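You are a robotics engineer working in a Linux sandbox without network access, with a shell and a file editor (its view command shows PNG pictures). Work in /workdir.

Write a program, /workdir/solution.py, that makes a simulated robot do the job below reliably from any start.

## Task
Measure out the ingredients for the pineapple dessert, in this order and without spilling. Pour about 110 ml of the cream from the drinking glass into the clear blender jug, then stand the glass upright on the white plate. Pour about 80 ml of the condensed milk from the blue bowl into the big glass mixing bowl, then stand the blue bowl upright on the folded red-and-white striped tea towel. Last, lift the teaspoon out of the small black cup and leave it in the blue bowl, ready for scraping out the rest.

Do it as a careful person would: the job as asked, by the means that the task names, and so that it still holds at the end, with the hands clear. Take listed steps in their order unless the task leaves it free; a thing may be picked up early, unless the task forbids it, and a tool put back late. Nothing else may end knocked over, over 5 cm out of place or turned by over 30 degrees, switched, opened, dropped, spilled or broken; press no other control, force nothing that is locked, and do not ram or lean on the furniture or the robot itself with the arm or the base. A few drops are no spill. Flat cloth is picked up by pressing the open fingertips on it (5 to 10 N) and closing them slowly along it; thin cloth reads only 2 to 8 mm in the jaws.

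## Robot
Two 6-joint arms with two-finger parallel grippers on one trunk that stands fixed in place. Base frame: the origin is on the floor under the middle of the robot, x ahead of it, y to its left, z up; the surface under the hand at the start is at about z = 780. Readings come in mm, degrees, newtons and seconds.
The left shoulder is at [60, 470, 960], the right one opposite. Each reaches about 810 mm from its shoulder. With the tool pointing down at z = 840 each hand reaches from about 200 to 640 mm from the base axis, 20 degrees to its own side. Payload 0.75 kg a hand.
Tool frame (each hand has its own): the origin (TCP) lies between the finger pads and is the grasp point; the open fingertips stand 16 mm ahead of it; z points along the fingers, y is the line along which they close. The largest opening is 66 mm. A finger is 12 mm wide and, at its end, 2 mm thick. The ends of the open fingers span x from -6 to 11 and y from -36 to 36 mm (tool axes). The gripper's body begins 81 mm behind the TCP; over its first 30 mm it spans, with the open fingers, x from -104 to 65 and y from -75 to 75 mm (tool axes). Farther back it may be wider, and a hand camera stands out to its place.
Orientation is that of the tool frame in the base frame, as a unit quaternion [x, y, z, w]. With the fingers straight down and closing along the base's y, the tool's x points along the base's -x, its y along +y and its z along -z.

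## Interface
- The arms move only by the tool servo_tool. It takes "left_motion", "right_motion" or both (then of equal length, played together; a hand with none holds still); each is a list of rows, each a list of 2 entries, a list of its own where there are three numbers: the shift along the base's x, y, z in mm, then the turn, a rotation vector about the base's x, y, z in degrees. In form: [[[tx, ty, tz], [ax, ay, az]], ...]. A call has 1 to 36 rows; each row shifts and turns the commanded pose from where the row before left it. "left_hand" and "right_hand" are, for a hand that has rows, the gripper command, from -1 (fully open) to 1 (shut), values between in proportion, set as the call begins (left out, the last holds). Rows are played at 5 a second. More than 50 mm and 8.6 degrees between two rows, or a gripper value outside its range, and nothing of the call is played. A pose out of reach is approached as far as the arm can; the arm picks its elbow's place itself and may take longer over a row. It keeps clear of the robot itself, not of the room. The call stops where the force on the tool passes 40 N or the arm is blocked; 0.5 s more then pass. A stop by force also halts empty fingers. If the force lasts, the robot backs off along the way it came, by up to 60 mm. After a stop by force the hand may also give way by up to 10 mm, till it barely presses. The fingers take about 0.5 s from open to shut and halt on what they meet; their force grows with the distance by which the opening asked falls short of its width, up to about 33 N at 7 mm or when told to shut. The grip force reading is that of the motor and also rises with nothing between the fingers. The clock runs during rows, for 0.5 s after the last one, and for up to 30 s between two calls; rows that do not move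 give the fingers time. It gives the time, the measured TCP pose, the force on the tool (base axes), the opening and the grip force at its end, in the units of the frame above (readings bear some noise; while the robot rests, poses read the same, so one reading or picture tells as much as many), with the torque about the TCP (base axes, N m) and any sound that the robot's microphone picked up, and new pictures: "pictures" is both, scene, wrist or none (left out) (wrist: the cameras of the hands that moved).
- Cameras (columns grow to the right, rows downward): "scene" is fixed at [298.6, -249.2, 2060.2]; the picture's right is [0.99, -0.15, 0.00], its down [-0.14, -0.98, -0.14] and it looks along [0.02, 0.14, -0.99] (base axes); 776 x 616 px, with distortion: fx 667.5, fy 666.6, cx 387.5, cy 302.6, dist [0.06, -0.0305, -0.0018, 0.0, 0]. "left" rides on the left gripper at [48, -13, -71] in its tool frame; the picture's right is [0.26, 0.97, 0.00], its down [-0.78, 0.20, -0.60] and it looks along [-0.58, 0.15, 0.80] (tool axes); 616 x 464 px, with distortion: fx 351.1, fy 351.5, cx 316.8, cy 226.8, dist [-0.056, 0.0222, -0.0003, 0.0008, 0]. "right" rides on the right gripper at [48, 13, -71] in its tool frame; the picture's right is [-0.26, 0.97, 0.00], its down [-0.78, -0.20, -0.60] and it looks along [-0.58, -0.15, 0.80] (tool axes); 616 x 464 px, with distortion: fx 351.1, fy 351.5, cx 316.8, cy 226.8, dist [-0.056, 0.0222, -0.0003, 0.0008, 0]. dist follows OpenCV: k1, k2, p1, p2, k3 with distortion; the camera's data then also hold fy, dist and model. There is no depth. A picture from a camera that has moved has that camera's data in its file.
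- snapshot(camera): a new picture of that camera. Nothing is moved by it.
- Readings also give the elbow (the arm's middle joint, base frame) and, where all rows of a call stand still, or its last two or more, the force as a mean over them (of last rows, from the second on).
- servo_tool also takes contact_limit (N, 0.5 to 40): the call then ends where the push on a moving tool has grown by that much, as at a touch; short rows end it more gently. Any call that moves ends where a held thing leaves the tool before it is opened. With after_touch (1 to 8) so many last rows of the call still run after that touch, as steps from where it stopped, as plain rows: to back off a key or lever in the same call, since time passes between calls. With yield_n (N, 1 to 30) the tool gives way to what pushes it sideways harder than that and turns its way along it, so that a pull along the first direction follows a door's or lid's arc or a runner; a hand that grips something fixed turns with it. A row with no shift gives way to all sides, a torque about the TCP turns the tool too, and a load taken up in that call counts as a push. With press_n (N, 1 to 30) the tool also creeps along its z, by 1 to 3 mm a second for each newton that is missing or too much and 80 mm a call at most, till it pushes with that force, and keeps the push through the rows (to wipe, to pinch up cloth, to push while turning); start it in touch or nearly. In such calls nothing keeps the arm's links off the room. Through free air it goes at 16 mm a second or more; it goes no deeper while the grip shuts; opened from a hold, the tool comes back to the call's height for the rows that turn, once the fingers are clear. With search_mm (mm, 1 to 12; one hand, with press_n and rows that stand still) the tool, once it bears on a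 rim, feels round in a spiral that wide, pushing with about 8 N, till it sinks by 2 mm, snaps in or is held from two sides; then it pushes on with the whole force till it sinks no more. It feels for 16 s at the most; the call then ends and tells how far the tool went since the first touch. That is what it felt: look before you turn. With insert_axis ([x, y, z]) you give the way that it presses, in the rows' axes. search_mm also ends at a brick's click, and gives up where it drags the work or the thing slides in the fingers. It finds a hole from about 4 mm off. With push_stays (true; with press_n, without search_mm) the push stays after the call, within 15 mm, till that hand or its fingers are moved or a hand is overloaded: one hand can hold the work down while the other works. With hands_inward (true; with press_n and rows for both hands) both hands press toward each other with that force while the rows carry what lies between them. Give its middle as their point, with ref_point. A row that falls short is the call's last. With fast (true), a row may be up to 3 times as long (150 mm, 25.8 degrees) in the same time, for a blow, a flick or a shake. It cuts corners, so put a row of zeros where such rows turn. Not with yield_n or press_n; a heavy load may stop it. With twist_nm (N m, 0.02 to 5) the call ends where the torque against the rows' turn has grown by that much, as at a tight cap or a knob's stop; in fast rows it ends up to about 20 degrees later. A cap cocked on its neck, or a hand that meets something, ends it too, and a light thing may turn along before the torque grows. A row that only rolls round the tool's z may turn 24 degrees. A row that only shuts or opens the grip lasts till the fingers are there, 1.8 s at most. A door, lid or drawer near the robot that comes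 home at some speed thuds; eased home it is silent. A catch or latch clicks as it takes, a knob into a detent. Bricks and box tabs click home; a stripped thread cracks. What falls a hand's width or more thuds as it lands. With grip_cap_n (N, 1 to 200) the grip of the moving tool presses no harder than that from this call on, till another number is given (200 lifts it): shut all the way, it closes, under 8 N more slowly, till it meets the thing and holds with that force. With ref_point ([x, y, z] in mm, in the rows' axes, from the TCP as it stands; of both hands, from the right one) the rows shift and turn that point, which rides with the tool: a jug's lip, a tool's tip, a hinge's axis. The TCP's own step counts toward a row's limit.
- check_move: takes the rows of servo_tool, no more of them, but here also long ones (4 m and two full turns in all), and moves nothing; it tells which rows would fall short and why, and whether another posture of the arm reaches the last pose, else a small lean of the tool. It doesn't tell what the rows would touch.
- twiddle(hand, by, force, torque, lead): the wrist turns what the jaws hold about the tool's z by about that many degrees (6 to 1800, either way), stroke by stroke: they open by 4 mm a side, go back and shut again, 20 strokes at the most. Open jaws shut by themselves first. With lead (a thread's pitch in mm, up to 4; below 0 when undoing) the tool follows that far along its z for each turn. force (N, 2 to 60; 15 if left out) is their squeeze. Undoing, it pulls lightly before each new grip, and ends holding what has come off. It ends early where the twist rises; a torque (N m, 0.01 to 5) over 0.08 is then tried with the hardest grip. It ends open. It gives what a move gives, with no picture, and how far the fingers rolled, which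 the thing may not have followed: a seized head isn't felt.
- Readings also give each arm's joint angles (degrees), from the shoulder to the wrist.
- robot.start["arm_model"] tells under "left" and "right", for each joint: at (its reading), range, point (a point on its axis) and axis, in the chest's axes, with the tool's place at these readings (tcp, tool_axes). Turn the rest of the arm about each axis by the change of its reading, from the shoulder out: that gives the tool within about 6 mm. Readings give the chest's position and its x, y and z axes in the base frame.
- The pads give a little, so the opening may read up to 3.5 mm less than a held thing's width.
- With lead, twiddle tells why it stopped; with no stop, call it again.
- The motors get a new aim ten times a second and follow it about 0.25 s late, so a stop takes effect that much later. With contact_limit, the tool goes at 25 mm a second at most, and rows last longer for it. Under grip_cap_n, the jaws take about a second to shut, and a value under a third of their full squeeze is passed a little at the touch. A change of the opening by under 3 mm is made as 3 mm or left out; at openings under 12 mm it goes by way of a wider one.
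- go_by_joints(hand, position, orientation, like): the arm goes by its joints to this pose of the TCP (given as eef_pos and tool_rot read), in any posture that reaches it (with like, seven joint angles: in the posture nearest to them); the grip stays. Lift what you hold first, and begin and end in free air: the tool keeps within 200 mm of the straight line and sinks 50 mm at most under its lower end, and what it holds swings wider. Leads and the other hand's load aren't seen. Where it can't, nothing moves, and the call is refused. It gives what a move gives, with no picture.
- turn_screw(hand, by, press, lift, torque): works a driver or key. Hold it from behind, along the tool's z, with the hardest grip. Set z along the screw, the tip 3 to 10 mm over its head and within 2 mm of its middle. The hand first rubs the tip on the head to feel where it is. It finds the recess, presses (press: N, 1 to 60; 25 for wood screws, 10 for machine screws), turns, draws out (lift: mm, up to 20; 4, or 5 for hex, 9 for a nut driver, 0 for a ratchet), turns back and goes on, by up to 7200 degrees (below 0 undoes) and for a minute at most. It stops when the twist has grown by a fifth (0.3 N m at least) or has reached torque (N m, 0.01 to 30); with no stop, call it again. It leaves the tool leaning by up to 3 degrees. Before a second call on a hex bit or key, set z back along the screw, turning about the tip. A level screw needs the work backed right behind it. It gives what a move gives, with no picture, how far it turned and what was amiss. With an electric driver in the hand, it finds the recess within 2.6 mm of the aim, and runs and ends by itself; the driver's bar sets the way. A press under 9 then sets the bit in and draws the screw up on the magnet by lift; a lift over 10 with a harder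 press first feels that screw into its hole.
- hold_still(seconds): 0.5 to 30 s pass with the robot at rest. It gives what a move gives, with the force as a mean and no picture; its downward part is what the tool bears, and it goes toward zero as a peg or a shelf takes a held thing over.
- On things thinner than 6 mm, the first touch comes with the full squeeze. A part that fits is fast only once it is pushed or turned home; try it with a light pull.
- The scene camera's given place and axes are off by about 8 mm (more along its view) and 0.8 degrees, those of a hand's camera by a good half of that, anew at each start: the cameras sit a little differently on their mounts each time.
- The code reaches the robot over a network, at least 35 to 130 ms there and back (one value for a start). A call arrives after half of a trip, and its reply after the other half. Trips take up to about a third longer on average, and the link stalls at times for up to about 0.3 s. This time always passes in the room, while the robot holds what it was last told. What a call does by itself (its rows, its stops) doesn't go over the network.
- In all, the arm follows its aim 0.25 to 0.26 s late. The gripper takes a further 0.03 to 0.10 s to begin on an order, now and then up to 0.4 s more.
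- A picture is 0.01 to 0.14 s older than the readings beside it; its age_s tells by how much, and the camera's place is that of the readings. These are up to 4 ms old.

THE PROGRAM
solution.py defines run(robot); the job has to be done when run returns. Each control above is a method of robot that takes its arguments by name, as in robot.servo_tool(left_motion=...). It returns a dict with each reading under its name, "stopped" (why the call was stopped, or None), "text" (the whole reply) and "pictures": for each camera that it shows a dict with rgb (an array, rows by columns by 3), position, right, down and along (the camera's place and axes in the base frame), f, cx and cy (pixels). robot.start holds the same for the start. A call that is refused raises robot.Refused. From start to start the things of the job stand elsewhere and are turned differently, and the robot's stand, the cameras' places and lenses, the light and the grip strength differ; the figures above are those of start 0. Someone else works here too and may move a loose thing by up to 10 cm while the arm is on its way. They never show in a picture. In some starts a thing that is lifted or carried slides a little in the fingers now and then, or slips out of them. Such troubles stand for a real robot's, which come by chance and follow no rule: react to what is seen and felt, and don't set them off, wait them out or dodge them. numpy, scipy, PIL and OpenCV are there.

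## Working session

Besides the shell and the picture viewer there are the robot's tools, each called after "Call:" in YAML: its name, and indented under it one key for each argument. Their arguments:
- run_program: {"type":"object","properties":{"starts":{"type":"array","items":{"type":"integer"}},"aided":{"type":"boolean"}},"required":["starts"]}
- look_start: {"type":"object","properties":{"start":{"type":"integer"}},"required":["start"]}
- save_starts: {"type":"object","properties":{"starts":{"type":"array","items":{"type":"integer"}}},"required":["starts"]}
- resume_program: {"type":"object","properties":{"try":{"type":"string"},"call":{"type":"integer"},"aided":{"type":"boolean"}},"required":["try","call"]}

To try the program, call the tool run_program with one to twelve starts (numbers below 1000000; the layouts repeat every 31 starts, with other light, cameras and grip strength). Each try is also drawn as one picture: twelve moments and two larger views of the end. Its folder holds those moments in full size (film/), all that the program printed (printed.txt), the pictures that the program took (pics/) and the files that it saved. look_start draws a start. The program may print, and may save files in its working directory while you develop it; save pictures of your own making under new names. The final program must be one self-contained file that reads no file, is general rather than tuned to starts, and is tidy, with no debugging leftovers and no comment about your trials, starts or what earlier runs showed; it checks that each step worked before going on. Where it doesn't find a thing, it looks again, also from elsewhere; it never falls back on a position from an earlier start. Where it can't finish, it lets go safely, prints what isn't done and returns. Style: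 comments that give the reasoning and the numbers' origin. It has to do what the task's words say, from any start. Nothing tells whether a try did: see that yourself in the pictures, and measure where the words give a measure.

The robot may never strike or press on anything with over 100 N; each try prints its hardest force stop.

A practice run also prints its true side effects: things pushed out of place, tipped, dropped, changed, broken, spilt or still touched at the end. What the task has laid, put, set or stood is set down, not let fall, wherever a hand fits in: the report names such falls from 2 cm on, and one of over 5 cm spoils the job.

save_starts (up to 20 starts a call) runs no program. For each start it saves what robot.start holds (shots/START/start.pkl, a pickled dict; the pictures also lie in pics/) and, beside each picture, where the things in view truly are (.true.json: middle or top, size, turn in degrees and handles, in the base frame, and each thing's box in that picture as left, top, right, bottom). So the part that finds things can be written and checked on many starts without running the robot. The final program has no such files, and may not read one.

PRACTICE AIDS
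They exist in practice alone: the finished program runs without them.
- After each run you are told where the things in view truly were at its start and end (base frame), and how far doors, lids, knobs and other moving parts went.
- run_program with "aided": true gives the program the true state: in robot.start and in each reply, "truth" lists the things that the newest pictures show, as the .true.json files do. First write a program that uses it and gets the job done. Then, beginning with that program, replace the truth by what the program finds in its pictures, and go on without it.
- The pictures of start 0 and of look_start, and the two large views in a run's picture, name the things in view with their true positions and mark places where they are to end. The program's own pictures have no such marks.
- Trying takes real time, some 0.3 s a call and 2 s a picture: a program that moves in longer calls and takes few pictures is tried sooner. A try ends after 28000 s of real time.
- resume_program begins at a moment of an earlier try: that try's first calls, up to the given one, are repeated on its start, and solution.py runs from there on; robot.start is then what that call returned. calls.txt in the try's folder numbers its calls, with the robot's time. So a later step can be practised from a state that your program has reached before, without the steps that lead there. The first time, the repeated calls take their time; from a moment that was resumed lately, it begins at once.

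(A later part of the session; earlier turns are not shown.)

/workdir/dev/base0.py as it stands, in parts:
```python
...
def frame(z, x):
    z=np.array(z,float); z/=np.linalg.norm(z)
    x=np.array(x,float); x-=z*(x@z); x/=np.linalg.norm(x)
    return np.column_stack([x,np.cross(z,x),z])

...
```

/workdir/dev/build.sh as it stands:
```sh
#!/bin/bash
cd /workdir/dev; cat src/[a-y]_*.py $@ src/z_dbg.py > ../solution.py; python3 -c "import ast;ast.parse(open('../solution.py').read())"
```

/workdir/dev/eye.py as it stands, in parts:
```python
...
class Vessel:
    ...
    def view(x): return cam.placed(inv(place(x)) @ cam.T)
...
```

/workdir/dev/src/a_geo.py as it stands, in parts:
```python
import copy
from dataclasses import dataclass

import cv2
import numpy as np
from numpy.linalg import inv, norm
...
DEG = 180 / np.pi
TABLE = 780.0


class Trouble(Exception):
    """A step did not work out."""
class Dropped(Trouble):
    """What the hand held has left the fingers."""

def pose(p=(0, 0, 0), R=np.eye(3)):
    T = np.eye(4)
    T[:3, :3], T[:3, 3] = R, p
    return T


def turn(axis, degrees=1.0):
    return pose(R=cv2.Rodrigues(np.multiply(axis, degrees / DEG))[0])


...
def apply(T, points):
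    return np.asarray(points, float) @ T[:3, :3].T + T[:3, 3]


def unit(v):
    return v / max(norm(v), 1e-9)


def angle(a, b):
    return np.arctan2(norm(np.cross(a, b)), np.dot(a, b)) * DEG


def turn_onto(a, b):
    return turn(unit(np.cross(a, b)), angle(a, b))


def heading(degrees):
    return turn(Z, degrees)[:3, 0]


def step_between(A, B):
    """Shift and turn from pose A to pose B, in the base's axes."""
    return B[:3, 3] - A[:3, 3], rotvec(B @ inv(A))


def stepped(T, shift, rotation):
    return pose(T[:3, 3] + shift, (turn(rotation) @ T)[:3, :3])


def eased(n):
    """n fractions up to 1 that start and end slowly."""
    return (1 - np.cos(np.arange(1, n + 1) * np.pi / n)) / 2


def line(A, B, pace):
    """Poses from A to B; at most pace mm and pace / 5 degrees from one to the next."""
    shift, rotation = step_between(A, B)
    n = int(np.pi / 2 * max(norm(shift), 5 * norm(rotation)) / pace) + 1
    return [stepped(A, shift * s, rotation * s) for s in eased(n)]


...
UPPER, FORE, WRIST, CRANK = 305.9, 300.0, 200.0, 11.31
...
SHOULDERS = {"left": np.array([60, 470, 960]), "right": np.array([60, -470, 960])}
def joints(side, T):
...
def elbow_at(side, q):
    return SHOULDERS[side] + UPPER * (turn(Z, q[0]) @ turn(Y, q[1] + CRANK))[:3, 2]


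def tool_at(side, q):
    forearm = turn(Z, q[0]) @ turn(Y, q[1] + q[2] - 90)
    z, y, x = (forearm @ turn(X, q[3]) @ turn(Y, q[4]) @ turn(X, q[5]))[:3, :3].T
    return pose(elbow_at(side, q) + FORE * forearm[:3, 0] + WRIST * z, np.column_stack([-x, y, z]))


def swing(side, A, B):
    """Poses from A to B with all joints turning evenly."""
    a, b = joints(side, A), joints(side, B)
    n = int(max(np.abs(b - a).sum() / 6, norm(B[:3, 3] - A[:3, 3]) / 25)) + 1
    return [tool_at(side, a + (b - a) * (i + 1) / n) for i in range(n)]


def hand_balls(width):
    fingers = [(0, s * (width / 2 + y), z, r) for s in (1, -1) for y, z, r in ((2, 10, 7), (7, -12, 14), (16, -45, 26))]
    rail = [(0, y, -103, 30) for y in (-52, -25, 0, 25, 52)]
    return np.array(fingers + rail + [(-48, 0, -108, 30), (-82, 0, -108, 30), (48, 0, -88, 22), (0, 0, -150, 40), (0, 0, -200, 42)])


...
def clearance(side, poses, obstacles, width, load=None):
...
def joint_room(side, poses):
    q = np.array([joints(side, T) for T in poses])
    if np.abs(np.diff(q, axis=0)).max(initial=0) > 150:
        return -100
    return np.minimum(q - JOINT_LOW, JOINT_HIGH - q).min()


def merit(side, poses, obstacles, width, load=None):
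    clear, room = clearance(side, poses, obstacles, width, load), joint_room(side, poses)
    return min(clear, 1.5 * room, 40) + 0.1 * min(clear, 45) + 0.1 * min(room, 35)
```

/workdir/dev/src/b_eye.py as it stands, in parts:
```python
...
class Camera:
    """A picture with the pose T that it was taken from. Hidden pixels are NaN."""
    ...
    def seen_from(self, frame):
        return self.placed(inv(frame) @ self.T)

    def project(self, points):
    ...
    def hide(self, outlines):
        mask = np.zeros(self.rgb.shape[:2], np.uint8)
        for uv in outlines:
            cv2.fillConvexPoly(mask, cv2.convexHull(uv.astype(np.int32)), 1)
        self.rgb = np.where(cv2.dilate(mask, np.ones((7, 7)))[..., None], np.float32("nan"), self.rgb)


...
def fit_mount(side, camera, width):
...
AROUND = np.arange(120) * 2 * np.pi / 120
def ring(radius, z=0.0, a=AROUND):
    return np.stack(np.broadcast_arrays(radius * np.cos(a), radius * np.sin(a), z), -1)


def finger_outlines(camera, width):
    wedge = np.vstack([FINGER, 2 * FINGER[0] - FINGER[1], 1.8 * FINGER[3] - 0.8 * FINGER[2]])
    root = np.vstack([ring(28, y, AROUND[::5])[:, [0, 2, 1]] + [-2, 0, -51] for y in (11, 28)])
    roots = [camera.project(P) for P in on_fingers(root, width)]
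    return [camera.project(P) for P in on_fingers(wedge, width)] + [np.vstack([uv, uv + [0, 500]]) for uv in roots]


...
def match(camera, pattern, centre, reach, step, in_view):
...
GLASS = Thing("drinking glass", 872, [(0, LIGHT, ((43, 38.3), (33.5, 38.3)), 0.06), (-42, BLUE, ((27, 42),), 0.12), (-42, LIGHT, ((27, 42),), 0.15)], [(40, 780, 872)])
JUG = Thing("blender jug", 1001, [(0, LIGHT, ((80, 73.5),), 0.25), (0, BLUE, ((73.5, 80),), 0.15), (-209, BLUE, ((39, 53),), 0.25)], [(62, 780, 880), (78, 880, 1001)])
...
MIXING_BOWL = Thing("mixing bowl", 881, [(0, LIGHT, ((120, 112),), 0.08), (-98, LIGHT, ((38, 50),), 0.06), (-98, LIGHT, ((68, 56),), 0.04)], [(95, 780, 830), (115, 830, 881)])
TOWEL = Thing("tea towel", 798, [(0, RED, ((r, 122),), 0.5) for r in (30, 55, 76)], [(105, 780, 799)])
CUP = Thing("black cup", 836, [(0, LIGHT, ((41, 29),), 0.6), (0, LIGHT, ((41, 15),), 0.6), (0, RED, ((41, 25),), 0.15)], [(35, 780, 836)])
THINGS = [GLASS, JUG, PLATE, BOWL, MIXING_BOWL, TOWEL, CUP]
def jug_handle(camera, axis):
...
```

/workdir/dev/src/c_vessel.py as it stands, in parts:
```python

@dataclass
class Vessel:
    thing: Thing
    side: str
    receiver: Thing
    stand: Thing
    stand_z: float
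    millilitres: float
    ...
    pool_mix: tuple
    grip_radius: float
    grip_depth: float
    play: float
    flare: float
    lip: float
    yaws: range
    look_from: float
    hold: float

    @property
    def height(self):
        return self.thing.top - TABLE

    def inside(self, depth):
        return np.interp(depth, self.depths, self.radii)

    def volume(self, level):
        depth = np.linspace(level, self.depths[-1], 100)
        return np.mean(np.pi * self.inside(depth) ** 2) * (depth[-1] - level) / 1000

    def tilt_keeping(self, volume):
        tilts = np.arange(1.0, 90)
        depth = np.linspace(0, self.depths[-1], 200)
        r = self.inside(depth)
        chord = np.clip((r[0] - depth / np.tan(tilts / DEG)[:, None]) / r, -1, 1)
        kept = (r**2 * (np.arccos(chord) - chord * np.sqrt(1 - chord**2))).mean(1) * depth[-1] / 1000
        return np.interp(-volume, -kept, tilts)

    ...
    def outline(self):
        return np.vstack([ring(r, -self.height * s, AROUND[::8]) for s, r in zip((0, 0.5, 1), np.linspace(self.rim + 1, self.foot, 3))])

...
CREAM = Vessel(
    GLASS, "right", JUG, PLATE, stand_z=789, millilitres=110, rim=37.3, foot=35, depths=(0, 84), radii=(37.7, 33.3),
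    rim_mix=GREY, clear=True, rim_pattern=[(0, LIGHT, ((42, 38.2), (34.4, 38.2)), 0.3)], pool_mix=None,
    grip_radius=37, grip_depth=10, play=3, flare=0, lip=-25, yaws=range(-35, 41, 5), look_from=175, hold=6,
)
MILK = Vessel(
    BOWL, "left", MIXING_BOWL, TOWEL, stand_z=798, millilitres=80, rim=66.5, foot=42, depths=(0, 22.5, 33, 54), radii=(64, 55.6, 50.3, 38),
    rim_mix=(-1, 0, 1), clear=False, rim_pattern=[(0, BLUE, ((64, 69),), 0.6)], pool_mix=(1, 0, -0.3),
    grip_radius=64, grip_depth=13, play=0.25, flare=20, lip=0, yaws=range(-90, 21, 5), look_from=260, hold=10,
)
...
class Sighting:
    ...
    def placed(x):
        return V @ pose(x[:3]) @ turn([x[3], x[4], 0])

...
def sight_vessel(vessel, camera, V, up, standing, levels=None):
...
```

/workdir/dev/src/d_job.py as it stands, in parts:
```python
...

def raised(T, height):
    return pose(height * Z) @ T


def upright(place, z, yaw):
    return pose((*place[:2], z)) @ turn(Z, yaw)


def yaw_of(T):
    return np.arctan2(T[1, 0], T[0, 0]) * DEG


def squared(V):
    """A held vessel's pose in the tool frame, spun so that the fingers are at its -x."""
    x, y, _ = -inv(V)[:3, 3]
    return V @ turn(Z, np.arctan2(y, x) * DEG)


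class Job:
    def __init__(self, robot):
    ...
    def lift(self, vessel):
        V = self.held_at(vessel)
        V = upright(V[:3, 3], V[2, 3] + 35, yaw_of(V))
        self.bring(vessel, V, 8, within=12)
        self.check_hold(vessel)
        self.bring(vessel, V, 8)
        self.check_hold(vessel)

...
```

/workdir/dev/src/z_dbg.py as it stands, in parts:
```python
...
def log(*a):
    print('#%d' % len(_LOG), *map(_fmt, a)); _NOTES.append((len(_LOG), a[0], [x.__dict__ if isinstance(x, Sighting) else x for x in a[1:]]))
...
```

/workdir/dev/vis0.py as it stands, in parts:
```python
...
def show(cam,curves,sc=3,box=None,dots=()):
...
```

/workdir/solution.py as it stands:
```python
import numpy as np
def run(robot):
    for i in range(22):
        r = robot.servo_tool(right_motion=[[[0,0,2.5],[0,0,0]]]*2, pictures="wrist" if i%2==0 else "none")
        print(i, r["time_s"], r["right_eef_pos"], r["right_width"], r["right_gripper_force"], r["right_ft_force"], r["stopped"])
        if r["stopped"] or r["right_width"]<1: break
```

View /workdir/dev/s.jpg

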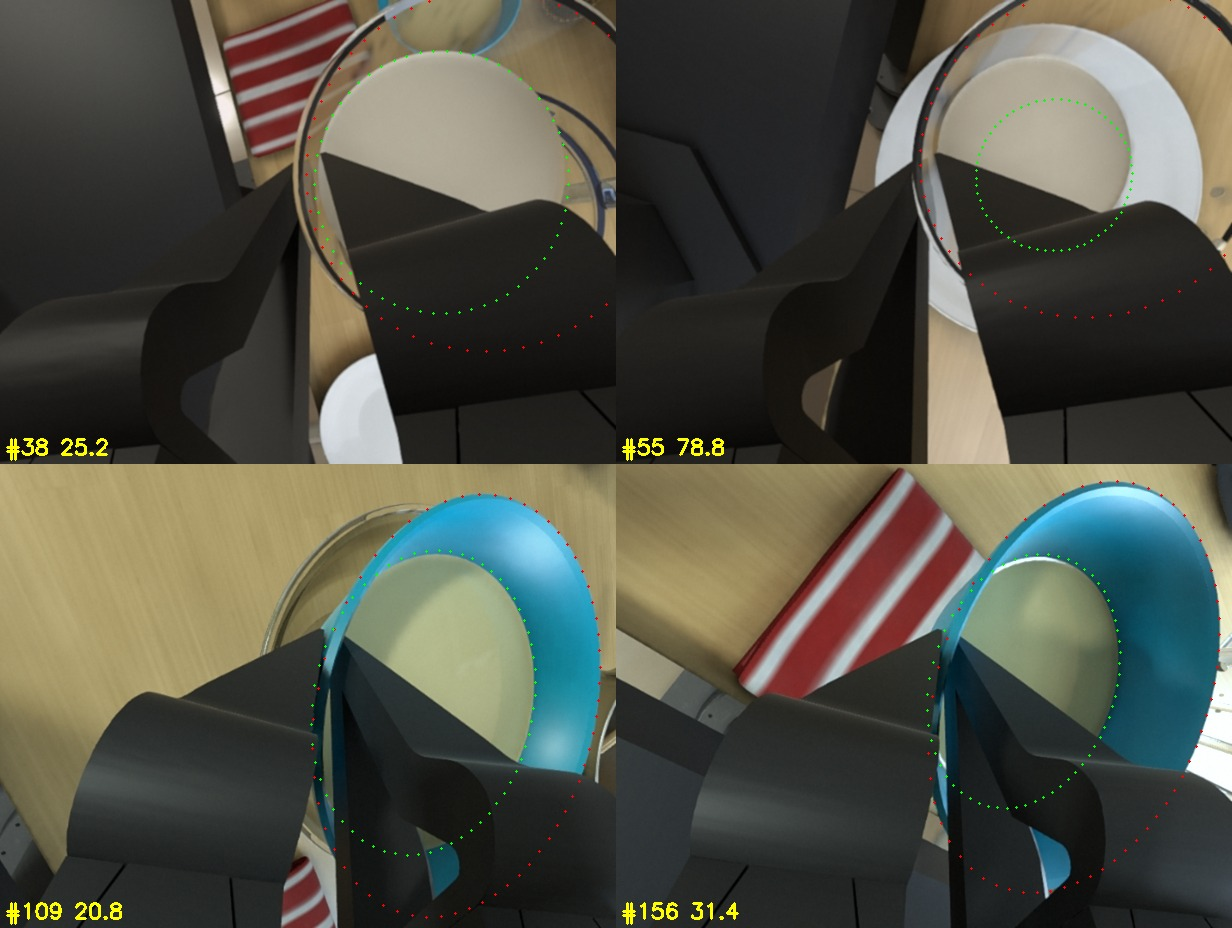

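```bash
cd /workdir/dev; mkdir -p old; cp src/d_job.py old/d_job_v1.py; git init -q . 2>/dev/null; rm src/d_job.py
cat > src/d_hand.py <<'EOF'


class Hand:
    """One arm with its gripper and camera.

    aim is the pose last commanded and reading the pose that the motors report; the soft joints
    leave the two up to 25 mm apart. lean turns the reading into the fingers' true direction.
    """

    def __init__(self, robot, side):
        self.robot, self.side = robot, side
        self.held = None  # points on what the fingers hold, in the tool frame
        self.lean = np.eye(4)
        self.note(robot.start)
        self.aim = self.reading
        self.mount = fit_mount(side, Camera(robot.start["pictures"][side]), self.width)

    def note(self, reply):
        rotation = Rotation.from_quat(reply[self.side + "_tool_rot"]).as_matrix()
        self.reading = pose(reply[self.side + "_eef_pos"], rotation)
        self.width = reply[self.side + "_width"]
        self.push = reply[self.side + "_ft_force"][2]
        stopped = reply.get("stopped") or ""
        if stopped:
            self.aim = self.reading
        # Empty jaws shut to 0; the thinnest thing held, the bowl's wall, reads 3 mm.
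        if self.held is not None and (self.width < 1 or "left the tool" in stopped):
            self.held = None
            raise Dropped(f"the load slipped out of the {self.side} hand")
        if stopped:
            raise Trouble(f"the {self.side} arm stopped: {stopped}")

    @property
    def at(self):
        return self.reading @ self.lean

    @property
    def up(self):
        """The vertical, in the tool frame."""
        return self.at[2, :3]

    def level_by(self, up):
        self.lean = turn_onto(up, self.reading[2, :3])

    def play(self, aims, opening=None, still=0):
        """Command these poses, five a second, then rest for `still` rows."""
        steps = [self.aim]
        for aim in aims:
            start = steps[-1]
            shift, rotation = step_between(start, aim)
            n = int(max(norm(shift) / 45, norm(rotation) / 8)) + 1  # a row may be 50 mm and 8.6 degrees
            steps += [stepped(start, shift * (k + 1) / n, rotation * (k + 1) / n) for k in range(n)]
        steps += steps[-1:] * still
        for first in range(0, len(steps) - 1, 36):
            part = steps[first : first + 37]
            order = {self.side + "_motion": [np.array(step_between(a, b)).tolist() for a, b in zip(part, part[1:])]}
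            if opening is not None:
                order[self.side + "_hand"] = 1 - 2 * opening / WIDE
            reply = self.robot.servo_tool(**order)
            self.aim = part[-1]
            self.note(reply)

    def follow(self, poses, **options):
        """Take the fingers through these poses, aiming beyond them by the present sag."""
        shift, rotation = step_between(self.at, self.aim @ self.lean)
        # A lag beyond what the load can explain comes from a contact and must not wind up.
        shift, rotation = unit(shift) * min(norm(shift), 40), unit(rotation) * min(norm(rotation), 9)
        aims = [stepped(T, shift, rotation) @ inv(self.lean) for T in poses]
        self.play(line(self.aim, aims[0], 35) + aims[1:], **options)

    def trace(self, poses, **options):
        """Like follow, but the distance from the first pose fades out on the way."""
        shift, rotation = step_between(poses[0], self.at)
        self.follow([stepped(T, shift * s, rotation * s) for T, s in zip(poses[1:], 1 - eased(len(poses) - 1))], **options)

    def reach(self, goal, pace, within, **options):
        """Go straight to goal and correct until within so many mm and half as many degrees."""
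        for _ in range(4):
            self.follow(line(self.at, goal, pace), still=1, **options)
            shift, rotation = step_between(self.at, goal)
            if norm(shift) < within and norm(rotation) < within / 2:
                break

    def shut_on(self, name, outline):
        self.play([], opening=0, still=6)
        if self.width < 1.5:
            raise Trouble(f"the fingers missed the {name}")
        self.held = outline

    def lower_until_borne(self, depth):
        """Sink in small steps until something takes the weight, by `depth` mm at most."""
        pushes = []
        for _ in range(int(depth / 2.5)):
            self.play([raised(self.aim, -2.5)], still=1)
            pushes.append(self.push)
            log("down", self.at[2, 3], self.push, self.aim[2, 3] - self.reading[2, 3])
            # Friction shows as a steady push of several newtons; a contact adds 3 N for each mm.
            if self.push > max(min(pushes[-5:]) + 9, 12):
                return
        raise Trouble("nothing took the weight")

    def release(self):
        """Open in two stages, so that a finger inside a vessel does not shove it."""
        self.held = None
        self.play([], opening=20, still=4)
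        self.play([], opening=HALF_OPEN, still=2)

    def wait(self, seconds):
        self.note(self.robot.hold_still(seconds=seconds))

    def look(self):
        """A picture from the hand's camera, placed in the tool frame, without the fingers."""
        camera = Camera(self.robot.snapshot(camera=self.side)["pictures"][self.side]).placed(self.mount)
        camera.hide(finger_outlines(camera, self.width))
        return camera

    def bulk(self, T):
        """Centres and radii of balls that cover arm, hand and load with the tool at T."""
        balls = hand_balls(self.width)
        elbow = elbow_at(self.side, joints(self.side, T))
        arm = np.vstack([np.linspace(apply(T, -WRIST * Z), elbow, 8), np.linspace(elbow, SHOULDERS[self.side], 8)])
        load = np.empty((0, 3)) if self.held is None else apply(T, self.held)
        return np.vstack([apply(T, balls[:, :3]), arm, load]), np.r_[balls[:, 3], [45] * len(arm), [12] * len(load)]
EOF
cat > src/e_room.py <<'EOF'


class Room:
    """Where the things stand, and ways for an empty hand among them."""

    def __init__(self, robot):
        self.robot = robot
        self.hands = {side: Hand(robot, side) for side in SHOULDERS}
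        self.places = {}  # the middle of each thing's top
        self.handle = 0.0  # heading of the jug's handle
        self.scene_error = np.zeros(3)

    def scene(self):
        """A picture from the fixed camera, without the arms and what they hold."""
        camera = Camera(self.robot.snapshot(camera="scene")["pictures"]["scene"]).seen_from(pose(self.scene_error))
        for hand in self.hands.values():
            camera.hide([camera.project(centre + ring(radius + 10, a=AROUND[::8])) for centre, radius in zip(*hand.bulk(hand.at))])
        return camera

    def correct(self, error):
        """The fixed camera's pose is off; shift it, and all it has shown, to agree with a hand."""
        self.scene_error = self.scene_error + error
        self.places = {thing: place - error for thing, place in self.places.items()}

    def spot(self, camera, things, in_view=0.8):
        """Note where the picture shows these things, and return those that it does not show."""
        missing = []
        for thing in things:
            # The whole reach of the arms at first; later a thing can be 10 cm from where it was.
            centre, reach = (self.places[thing], 130) if thing in self.places else (np.array([460, -60, thing.top]), (340, 580))
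            place, score = match(camera, thing.pattern, centre, reach, 2, in_view)
            log("spot", thing.name, place, score)
            if score < 0.5:
                missing.append(thing)
                continue
            self.places[thing] = place
            if thing is JUG and in_view >= 0.8:
                self.handle = jug_handle(camera, place)
        return missing

    def survey(self, things):
        """Find these things; if need be with the arms elsewhere, and through the hands' cameras."""
        missing = self.spot(self.scene(), things)
        for bearing in (60, 0, -35):
            for hand in self.hands.values():
                if missing and all(other.held is None for other in self.hands.values()):
                    self.park(hand, bearing)
                    missing = self.spot(self.scene(), missing)
                    missing = self.spot(hand.look().seen_from(inv(hand.at)), missing)
                    self.park(hand)
        if missing:
            raise Trouble("cannot find the " + ", the ".join(thing.name for thing in missing))

    def obstacles(self, *left_out):
        """Upright cylinders (x, y, radius, foot, top), beginning with the table and the robot's stand."""
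        solids = [(0, 0, 5000, 0, TABLE), (-1820, 0, 2000, 0, 835)]
        for thing, place in self.places.items():
            if thing in left_out:
                continue
            solids += [(*place[:2], radius, foot, top + place[2] - thing.top) for radius, foot, top in thing.solids]
            if thing is JUG:  # handle and spout
                solids += [(*(place + r * heading(self.handle))[:2], 16, foot, JUG.top) for r, foot in ((108, 880), (85, 860), (-70, 950))]
        return solids

    def travel(self, hand, goal, opening=WIDE):
        """Take an empty hand to goal: up, over with all joints turning evenly, and down."""
        start, goal = hand.aim, goal @ inv(hand.lean)
        ways = []
        for rise, fall in product((0, 50, 100, 160), repeat=2):
            A, B = raised(start, rise), raised(goal, fall)
            if all(joint_room(hand.side, [T]) > 0 for T, height in ((A, rise), (B, fall)) if height):
                way = line(start, A, 35) + swing(hand.side, A, B) + line(B, goal, 35)
                clear = clearance(hand.side, way[1:], self.obstacles(), opening)
                ways.append((min(clear, 60) - (rise + fall) / 20, clear, way))
        _, clear, way = max(ways, key=lambda w: w[0])
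        log("travel", clear)
        if clear < 0:
            raise Trouble(f"no free way for the {hand.side} hand")
        hand.play(way, opening=opening, still=1)

    def park(self, hand, bearing=35):
        """Fold the arm up, 130 mm above the jug's height and turned outward, off the things."""
        outward = 1 if hand.side == "left" else -1
        self.travel(hand, tool_at(hand.side, [bearing * outward, -15, 95, 0, 100, 0]))

    def withdraw(self, hand):
        """Let go and rise out of whatever the fingers are in, then park."""
        hand.release()
        hand.reach(raised(hand.at, 70), 10, 15)
        self.park(hand)
EOF
cat > src/f_portion.py <<'EOF'


def best_of(options, merit_of, what):
    score, option = max(((merit_of(option), option) for option in options), key=lambda pair: pair[0])
    log("best", what, score, option if np.isscalar(option) else "")
    if score < 3:
        raise Trouble(f"no free way to {what}")
    return option


class Portion:
    """Pours the measure out of a vessel and stands the vessel in its place.

    Both vessels are wider than the jaws open, so they are pinched by the wall.
    """

    def __init__(self, room, vessel):
        self.room, self.vessel, self.thing = room, vessel, vessel.thing
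        self.hand = room.hands[vessel.side]
        self.in_hand = inv(vessel.grip())  # the vessel's pose in the tool frame
        self.level = None  # of the liquid, below the rim
        self.keep = None  # ml that are to stay in the vessel
        self.home = None  # where it was taken from
        self.lead = 0.0  # degrees by which the liquid behaves as if tilted farther than read

    @property
    def short(self):
        """Millilitres still to be poured."""
        return self.vessel.volume(self.level) - self.keep

    @property
    def held_at(self):
        return self.hand.at @ self.in_hand

    def best_yaw(self, poses_at, what, *left_out):
        obstacles = self.room.obstacles(self.thing, *left_out)
        return best_of(self.vessel.yaws, lambda yaw: merit(self.hand.side, poses_at(yaw), obstacles, HALF_OPEN), f"{what} the {self.thing.name}")

    # -- the standing vessel --

    def view_of(self, V, distance):
        """The tool's pose for a look straight down into the vessel, past the fingertips."""
        sight = unit(np.array([0, -0.27, 1]))
        T = V @ self.vessel.grip()
        T = turn_onto((T @ self.hand.mount)[:3, :3] @ sight, -Z) @ T
        return pose(V[:3, 3] - T[:3, :3] @ apply(self.hand.mount, distance * sight), T[:3, :3])

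    def handling(self, V):
        """The poses that the hand takes at a standing vessel."""
        grip = self.vessel.grip
        return [V @ grip(), V @ grip(55), raised(V @ grip(), 150), self.view_of(V, self.vessel.look_from)]

    def facing(self):
        """The standing vessel's pose, spun so that its -x is the best side for the fingers."""
        place = self.room.places[self.thing]
        return upright(place, self.best_yaw(lambda yaw: self.handling(upright(place, yaw)), "grip"))

    def sight_standing(self, V, gauge):
        hand = self.hand
        levels = (self.level - 12, self.level + 45) if self.level else (0, 99)
        seen = sight_vessel(self.vessel, hand.look(), inv(hand.at) @ V, hand.up, True, levels if gauge else None)
        log("standing", seen, self.vessel.volume(seen.level))
        # From above nearly all of both edges is in view; close up the fingers hide half the rim.
        if seen.rim_share < (0.5 if gauge else 0.2) or gauge and seen.pool_share < 0.35:
            raise Unseen(f"cannot make out the {self.thing.name}")
        if gauge:
            hand.level_by(seen.up)
        self.room.places[self.thing] = apply(hand.at, seen.V[:3, 3])
        return upright(self.room.places[self.thing], yaw_of(V)), seen.level

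    def inspect(self):
        """Find the vessel from well above, then read its level from close up."""
        for higher, aside in ((0, 0), (40, 25), (-25, -25)):
            try:
                V = self.facing()
                self.room.travel(self.hand, self.view_of(pose(aside * Y) @ V, 290 + higher))
                V, _ = self.sight_standing(V, True)
                for _ in range(3):
                    self.hand.reach(self.view_of(V, self.vessel.look_from + higher), 30, 6)
                    before, (V, level) = V, self.sight_standing(V, True)
                    if norm(step_between(before, V)[0]) < 15:
                        self.level = level
                        return
            except Unseen:
                self.room.park(self.hand)
                self.room.spot(self.room.scene(), [self.thing])
        raise Trouble(f"cannot read the level in the {self.thing.name}")

    def locate(self):
        """Inspect the vessel, and learn from it how far the fixed camera is off."""
        room, thing = self.room, self.thing
        for _ in range(4):
            place = room.places[thing]
            self.inspect()
            error, room.places[thing] = (place - room.places[thing]) * [1, 1, 0], place
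            if norm(error) < 15:
                return room.correct(error)
            # A large difference may also mean that the vessel has been moved: look once more.
            room.park(self.hand)
            room.survey([thing])
            if norm(room.places[thing] - place) < 6:
                room.correct(error)
        raise Trouble(f"the cameras disagree about the {thing.name}")

    def pick(self):
        """Come down astride the wall, looking again at each stage, then shut and lift."""
        hand, grip = self.hand, self.vessel.grip
        V, stages = self.facing(), [55, 30, 0]
        for _ in range(12):
            hand.reach(V @ grip(stages[0]), 20, 5 if len(stages) == 3 else 2, opening=HALF_OPEN)
            V, _ = self.sight_standing(V, False)
            miss = norm(step_between(hand.at, V @ grip(stages[0]))[0])
            log("miss", stages[0], miss, V[:3, 3])
            if miss > 12:  # more than the jaws have to spare: rise before following the vessel
                hand.reach(hand.at @ inv(grip(stages[0])) @ grip(55), 20, 6)
                V, stages = self.facing(), [55, 30, 0]
            elif stages[0]:
                stages.pop(0)
            elif miss < 2.5:
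                break
        else:
            raise Trouble(f"cannot get the fingers round the wall of the {self.thing.name}")
        self.home, self.in_hand = V[:3, 3], inv(grip())
        hand.shut_on(self.thing.name, apply(self.in_hand, self.vessel.outline()))
        self.bring(raised(V, 35), 8, 12)
        self.check_hold()

    # -- the held vessel --

    def bring(self, V, pace, within):
        self.hand.reach(V @ inv(self.in_hand), pace, within)

    def check_hold(self, fallen=6):
        """See how the vessel hangs in the fingers now; returns the level, up to `fallen` mm lower."""
        vessel, hand = self.vessel, self.hand
        for attempt in range(3):
            if attempt:  # let the liquid calm down, and look against another background
                self.bring(raised(upright(self.held_at[:3, 3], yaw_of(self.held_at)), 20), 8, 6)
                hand.wait(4)
            seen = sight_vessel(vessel, hand.look(), self.in_hand, hand.up, False, (self.level - 6, self.level + fallen))
            log("held", seen, vessel.volume(seen.level), -apply(inv(seen.V), 16 * Z)[2])
            # The fingers and the picture's border leave about a third of each edge in view.
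            if seen.rim_share > 0.18 and seen.pool_share > 0.22:
                self.in_hand = squared(seen.V)
                hand.held = apply(self.in_hand, vessel.outline())
                return seen.level
        raise Unseen(f"cannot see how the {self.thing.name} hangs")

    def check_overlap(self):
        if -apply(inv(self.in_hand), 16 * Z)[2] < self.vessel.least_overlap:
            raise Trouble(f"the {self.thing.name} has slid too far out of the fingers")

    def carry(self, goal):
        """Carry the vessel upright to goal: up, over and down, by the way with the most room."""
        start, to_tool = upright(self.held_at[:3, 3], yaw_of(self.held_at)), inv(self.in_hand)
        obstacles, top = self.room.obstacles(self.thing), max(start[2, 3], goal[2, 3])
        asides = [np.zeros(3)] + [r * heading(a) for r in (40, 90) for a in range(0, 360, 45)]

        def corners(aside, turned, extra):
            via = upright(start[:3, 3] + aside, yaw_of(start) + turned * (yaw_of(goal) - yaw_of(start)))
            return [raised(T, top + extra - T[2, 3]) for T in (via, goal)] + [goal]

        def merit_of(option):
            ends = corners(*option)
            way = [T @ to_tool for A, B in zip([start] + ends, ends) for T in line(A, B, 45)]
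            return merit(self.hand.side, way[1:], obstacles, 5, self.hand.held) - norm(option[0]) / 30 - option[2] / 20

        option = best_of(product(asides, (0, 0.5), (0, 40, 100)), merit_of, f"carry the {self.thing.name}")
        log("carry", option)
        for corner in corners(*option):
            if norm(np.r_[step_between(self.held_at, corner)]) > 12:
                self.bring(corner, 16, 12)  # 80 mm/s, eased in and out, hardly stirs the liquid

    def uncovering(self, target):
        """The nearest pose of the held vessel that leaves the fixed camera a free view of target."""
        V, place = upright(self.held_at[:3, 3], yaw_of(self.held_at)), self.room.places[target]
        eye, obstacles = np.array(self.room.robot.start["pictures"]["scene"]["position"]), self.room.obstacles(self.thing)

        def merit_of(shift):
            T = pose(shift) @ V @ inv(self.in_hand)
            centres, radii = self.hand.bulk(T)
            scale = (eye[2] - place[2]) / (eye[2] - centres[:, 2])
            free = (norm(eye + (centres - eye) * scale[:, None] - place, axis=1) - radii * scale).min() - target.radius
            return min(merit(self.hand.side, [T], obstacles, 5, self.hand.held), 30, free + 10) - norm(shift) / 30

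        shifts = [r * heading(a) + h * Z for r in (90, 140, 190, 240, 290) for a in range(0, 360, 30) for h in (0, 70)]
        return pose(best_of(shifts, merit_of, f"uncover the {target.name}")) @ V

    def hover(self, target, plan):
        """Carry the vessel to the pose that plan() gives, and make sure that target is still below."""
        room = self.room
        room.spot(room.scene(), [thing for thing in room.places if thing not in (self.thing, GLASS)])
        for _ in range(4):
            place, goal = room.places[target], plan()
            self.carry(goal)
            if room.spot(room.scene(), [target], target.in_view):
                self.carry(self.uncovering(target))
                room.survey([target])
            if norm(room.places[target] - place) < 10:
                self.carry(goal)
                return goal
        raise Trouble(f"the {target.name} does not stay in place")

    # -- pouring --

    def pouring_pose(self, yaw, tilt):
        """The lip just short of the receiver's middle, the vessel's lowest point 32 mm over its rim."""
        vessel = self.vessel
        V = turn(Z, yaw + vessel.lip) @ turn(Y, tilt) @ pose(-vessel.rim * X) @ turn(Z, -vessel.lip)
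        lowest = apply(V, vessel.outline())[:, 2].min()
        return pose(self.room.places[vessel.receiver] - 5 * heading(yaw + vessel.lip) + (32 - lowest) * Z) @ V

    def plan_pouring(self):
        tilts = np.linspace(0, self.vessel.tilt_keeping(self.keep) + 4, 6)
        yaw = self.best_yaw(lambda yaw: [self.pouring_pose(yaw, tilt) @ inv(self.in_hand) for tilt in tilts], "tilt")
        return self.pouring_pose(yaw, 0)

    def tip(self, yaw, tilt):
        """Tilt about the lip, let the liquid run off and right the vessel; returns the tilt read."""
        vessel, hand = self.vessel, self.hand

        def sweep(start, end, pace, lift=0):
            shares = np.r_[0, eased(int(abs(end - start) / pace * np.pi / 2) + 1)]
            hand.trace([raised(self.pouring_pose(yaw, start + (end - start) * s), lift * s) @ inv(self.in_hand) for s in shares], still=1)

        # Briskly while nothing can run yet, then at 5 degrees a second, and the last 2 by feedback.
        dry = min(vessel.tilt_keeping(vessel.volume(self.level)), tilt) - 8
        self.bring(self.pouring_pose(yaw, 0), 8, 4)
        sweep(0, dry, 3)
        self.bring(self.pouring_pose(yaw, dry), 6, 4)
        sweep(dry, tilt - 2, 1)
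        for _ in range(4):
            V = self.held_at
            rest = tilt - angle(V[:3, 2], Z)
            if rest < 0.15:
                break
            lip = pose(apply(V, vessel.rim * heading(vessel.lip)))
            hand.follow([lip @ turn(unit(np.cross(Z, V[:3, 2])), rest * s) @ inv(lip) @ hand.at for s in eased(3)], still=2)
        hand.wait(vessel.run_off)
        reached = angle(self.held_at[:3, 2], Z)
        sweep(tilt, 0, 3, lift=15)
        self.bring(self.pouring_pose(yaw, 0), 8, 4)
        return reached

    def pour(self):
        """Pour in stages, since too much cannot be taken back; each stage calibrates the next."""
        vessel = self.vessel
        self.check_overlap()
        yaw = yaw_of(self.hover(vessel.receiver, self.plan_pouring))
        self.check_hold()
        for reserve in (3.5, 0.5, 0.3, 0, 0):  # degrees; a degree is 4 to 10 ml
            if self.short < 4.5:
                break
            self.check_overlap()
            before = self.short
            reached = self.tip(yaw, vessel.tilt_keeping(self.keep) - reserve - self.lead)
            self.hand.wait(28)  # the film on the wall looks like the pool until it has run down
            self.level = self.check_hold(fallen=45)
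            lead = vessel.tilt_keeping(vessel.volume(self.level)) - reached if before - self.short > 3 else self.lead - 2
            self.lead = np.clip(lead, -9, 9)
            log("stage", reached, "poured", before - self.short, "short", self.short, "lead", self.lead)

    # -- setting down --

    def plan_standing(self, place, *stand):
        """The vessel's pose 60 mm over where it is to stand with its rim at place."""

        def poses_at(yaw):
            V = upright(place, yaw)
            return [raised(V, height) @ inv(self.in_hand) for height in (0, 60)] + self.handling(V)

        return raised(upright(place, self.best_yaw(poses_at, "set down", *stand)), 60)

    def set_down(self, above):
        """From the pose `above` down until the vessel stands; then let go and rise along the wall."""
        hand, grip = self.hand, self.vessel.grip
        with suppress(Unseen):
            self.check_hold(fallen=45)
        self.bring(raised(above, -40), 8, 3)
        hand.lower_until_borne(55)
        self.room.places[self.thing] = self.held_at[:3, 3]
        hand.release()
        hand.reach(hand.at @ inv(grip()) @ grip(60), 10, 12)

    def stand(self):
        vessel = self.vessel

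        def plan():
            return self.plan_standing(np.r_[self.room.places[vessel.stand][:2], vessel.stand_z + vessel.height], vessel.stand)

        self.set_down(self.hover(vessel.stand, plan))

    def let_go(self):
        """After any trouble: put the vessel back if it is still held, and clear the hand."""
        with suppress(Dropped):
            if self.hand.held is not None:
                above = self.plan_standing(self.home, self.vessel.stand)
                self.carry(above)
                self.set_down(above)
        if self.held_at[2, 3] > 0 and self.hand.width < 1:
            self.room.places[self.thing] = np.r_[self.held_at[:2, 3], self.thing.top]
        self.room.withdraw(self.hand)
        self.room.spot(self.room.scene(), [self.thing])

    def on_stand(self):
        room, stand = self.room, self.vessel.stand
        room.park(self.hand)
        camera = room.scene()
        camera.hide([camera.project(room.places[self.thing] + self.vessel.outline())])
        room.spot(camera, [stand], 0.3)
        return norm((room.places[self.thing] - room.places[stand])[:2]) < 35

    def run(self):
        vessel = self.vessel
        self.room.survey([self.thing, vessel.receiver, vessel.stand])
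        self.locate()
        self.keep = vessel.volume(self.level) - vessel.millilitres
        for _ in range(6):
            lost = False
            try:
                self.pick()
                if self.short > 4.5:
                    self.pour()
                self.stand()
            except Trouble as trouble:
                print(f"Trying again: {trouble}.")
                lost = isinstance(trouble, Dropped)
                self.let_go()
            short = self.short
            self.inspect()
            if lost:  # what has splashed out in a fall is not in the receiver
                self.keep -= max(short - self.short, 0)
            log("RESULT", self.thing.name, vessel.millilitres - short, vessel.millilitres - self.short)
            if self.short < 0.12 * vessel.millilitres:
                if self.on_stand():
                    print(f"Poured {vessel.millilitres - self.short:.0f} ml from the {self.thing.name}.")
                    return
                self.inspect()
        raise Trouble(f"gave up on the {self.thing.name}")
EOF
cat > src/y_run.py <<'EOF'


def run(robot):
    room = Room(robot)
    for hand in room.hands.values():
        room.park(hand)
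    room.survey(THINGS)
    for vessel in (CREAM, MILK):
        Portion(room, vessel).run()
EOF
python3 - <<'EOF'
import re
p='/workdir/dev/src/a_geo.py'; s=open(p).read()
s=s.replace("import copy\nfrom dataclasses import dataclass\n","import copy\nfrom contextlib import suppress\nfrom dataclasses import dataclass\nfrom itertools import product\n")
s=s.replace("TABLE = 780.0\n","TABLE = 780.0\nWIDE, HALF_OPEN = 66, 33\n")
s=s.replace('''def pose(p=''','''class Unseen(Trouble):
    """A picture does not show what it should."""


def pose(p=''',1)
s=s.replace('''def step_between(''','''def raised(T, height):
    return pose(height * Z) @ T


def upright(place, yaw):
    return pose(place) @ turn(Z, yaw)


def yaw_of(T):
    return np.arctan2(T[1, 0], T[0, 0]) * DEG


def step_between(''',1)
open(p,'w').write(s)
p='/workdir/dev/src/b_eye.py'; s=open(p).read()
s=s.replace("@dataclass\nclass Thing:\n    name: str\n    top: float\n    pattern: list\n    solids: list\n","@dataclass(eq=False)\nclass Thing:\n    name: str\n    top: float\n    pattern: list\n    solids: list\n    in_view: float = 0.45\n\n    @property\n    def radius(self):\n        return max(solid[0] for solid in self.solids)\n")
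s=s.replace("[(105, 780, 799)])","[(105, 780, 799)], in_view=0.9)")
s=s.replace("[(35, 780, 836)])","[(35, 780, 836)])")
open(p,'w').write(s)
p='/workdir/dev/src/c_vessel.py'; s=open(p).read()
s=s.replace("    hold: float\n","    run_off: float\n    least_overlap: float\n").replace("look_from=175, hold=6,","look_from=175, run_off=6, least_overlap=13,").replace("look_from=260, hold=10,","look_from=230, run_off=10, least_overlap=17,")
s+='''

def squared(V):
    """A held vessel's pose in the tool frame, spun so that the fingers are at its -x."""
    x, y, _ = -inv(V)[:3, 3]
    return V @ turn(Z, np.arctan2(y, x) * DEG)
'''
open(p,'w').write(s)
EOF
./build.sh; wc ../solution.py
```

```text
 1109  6139 49477 ../solution.py
```

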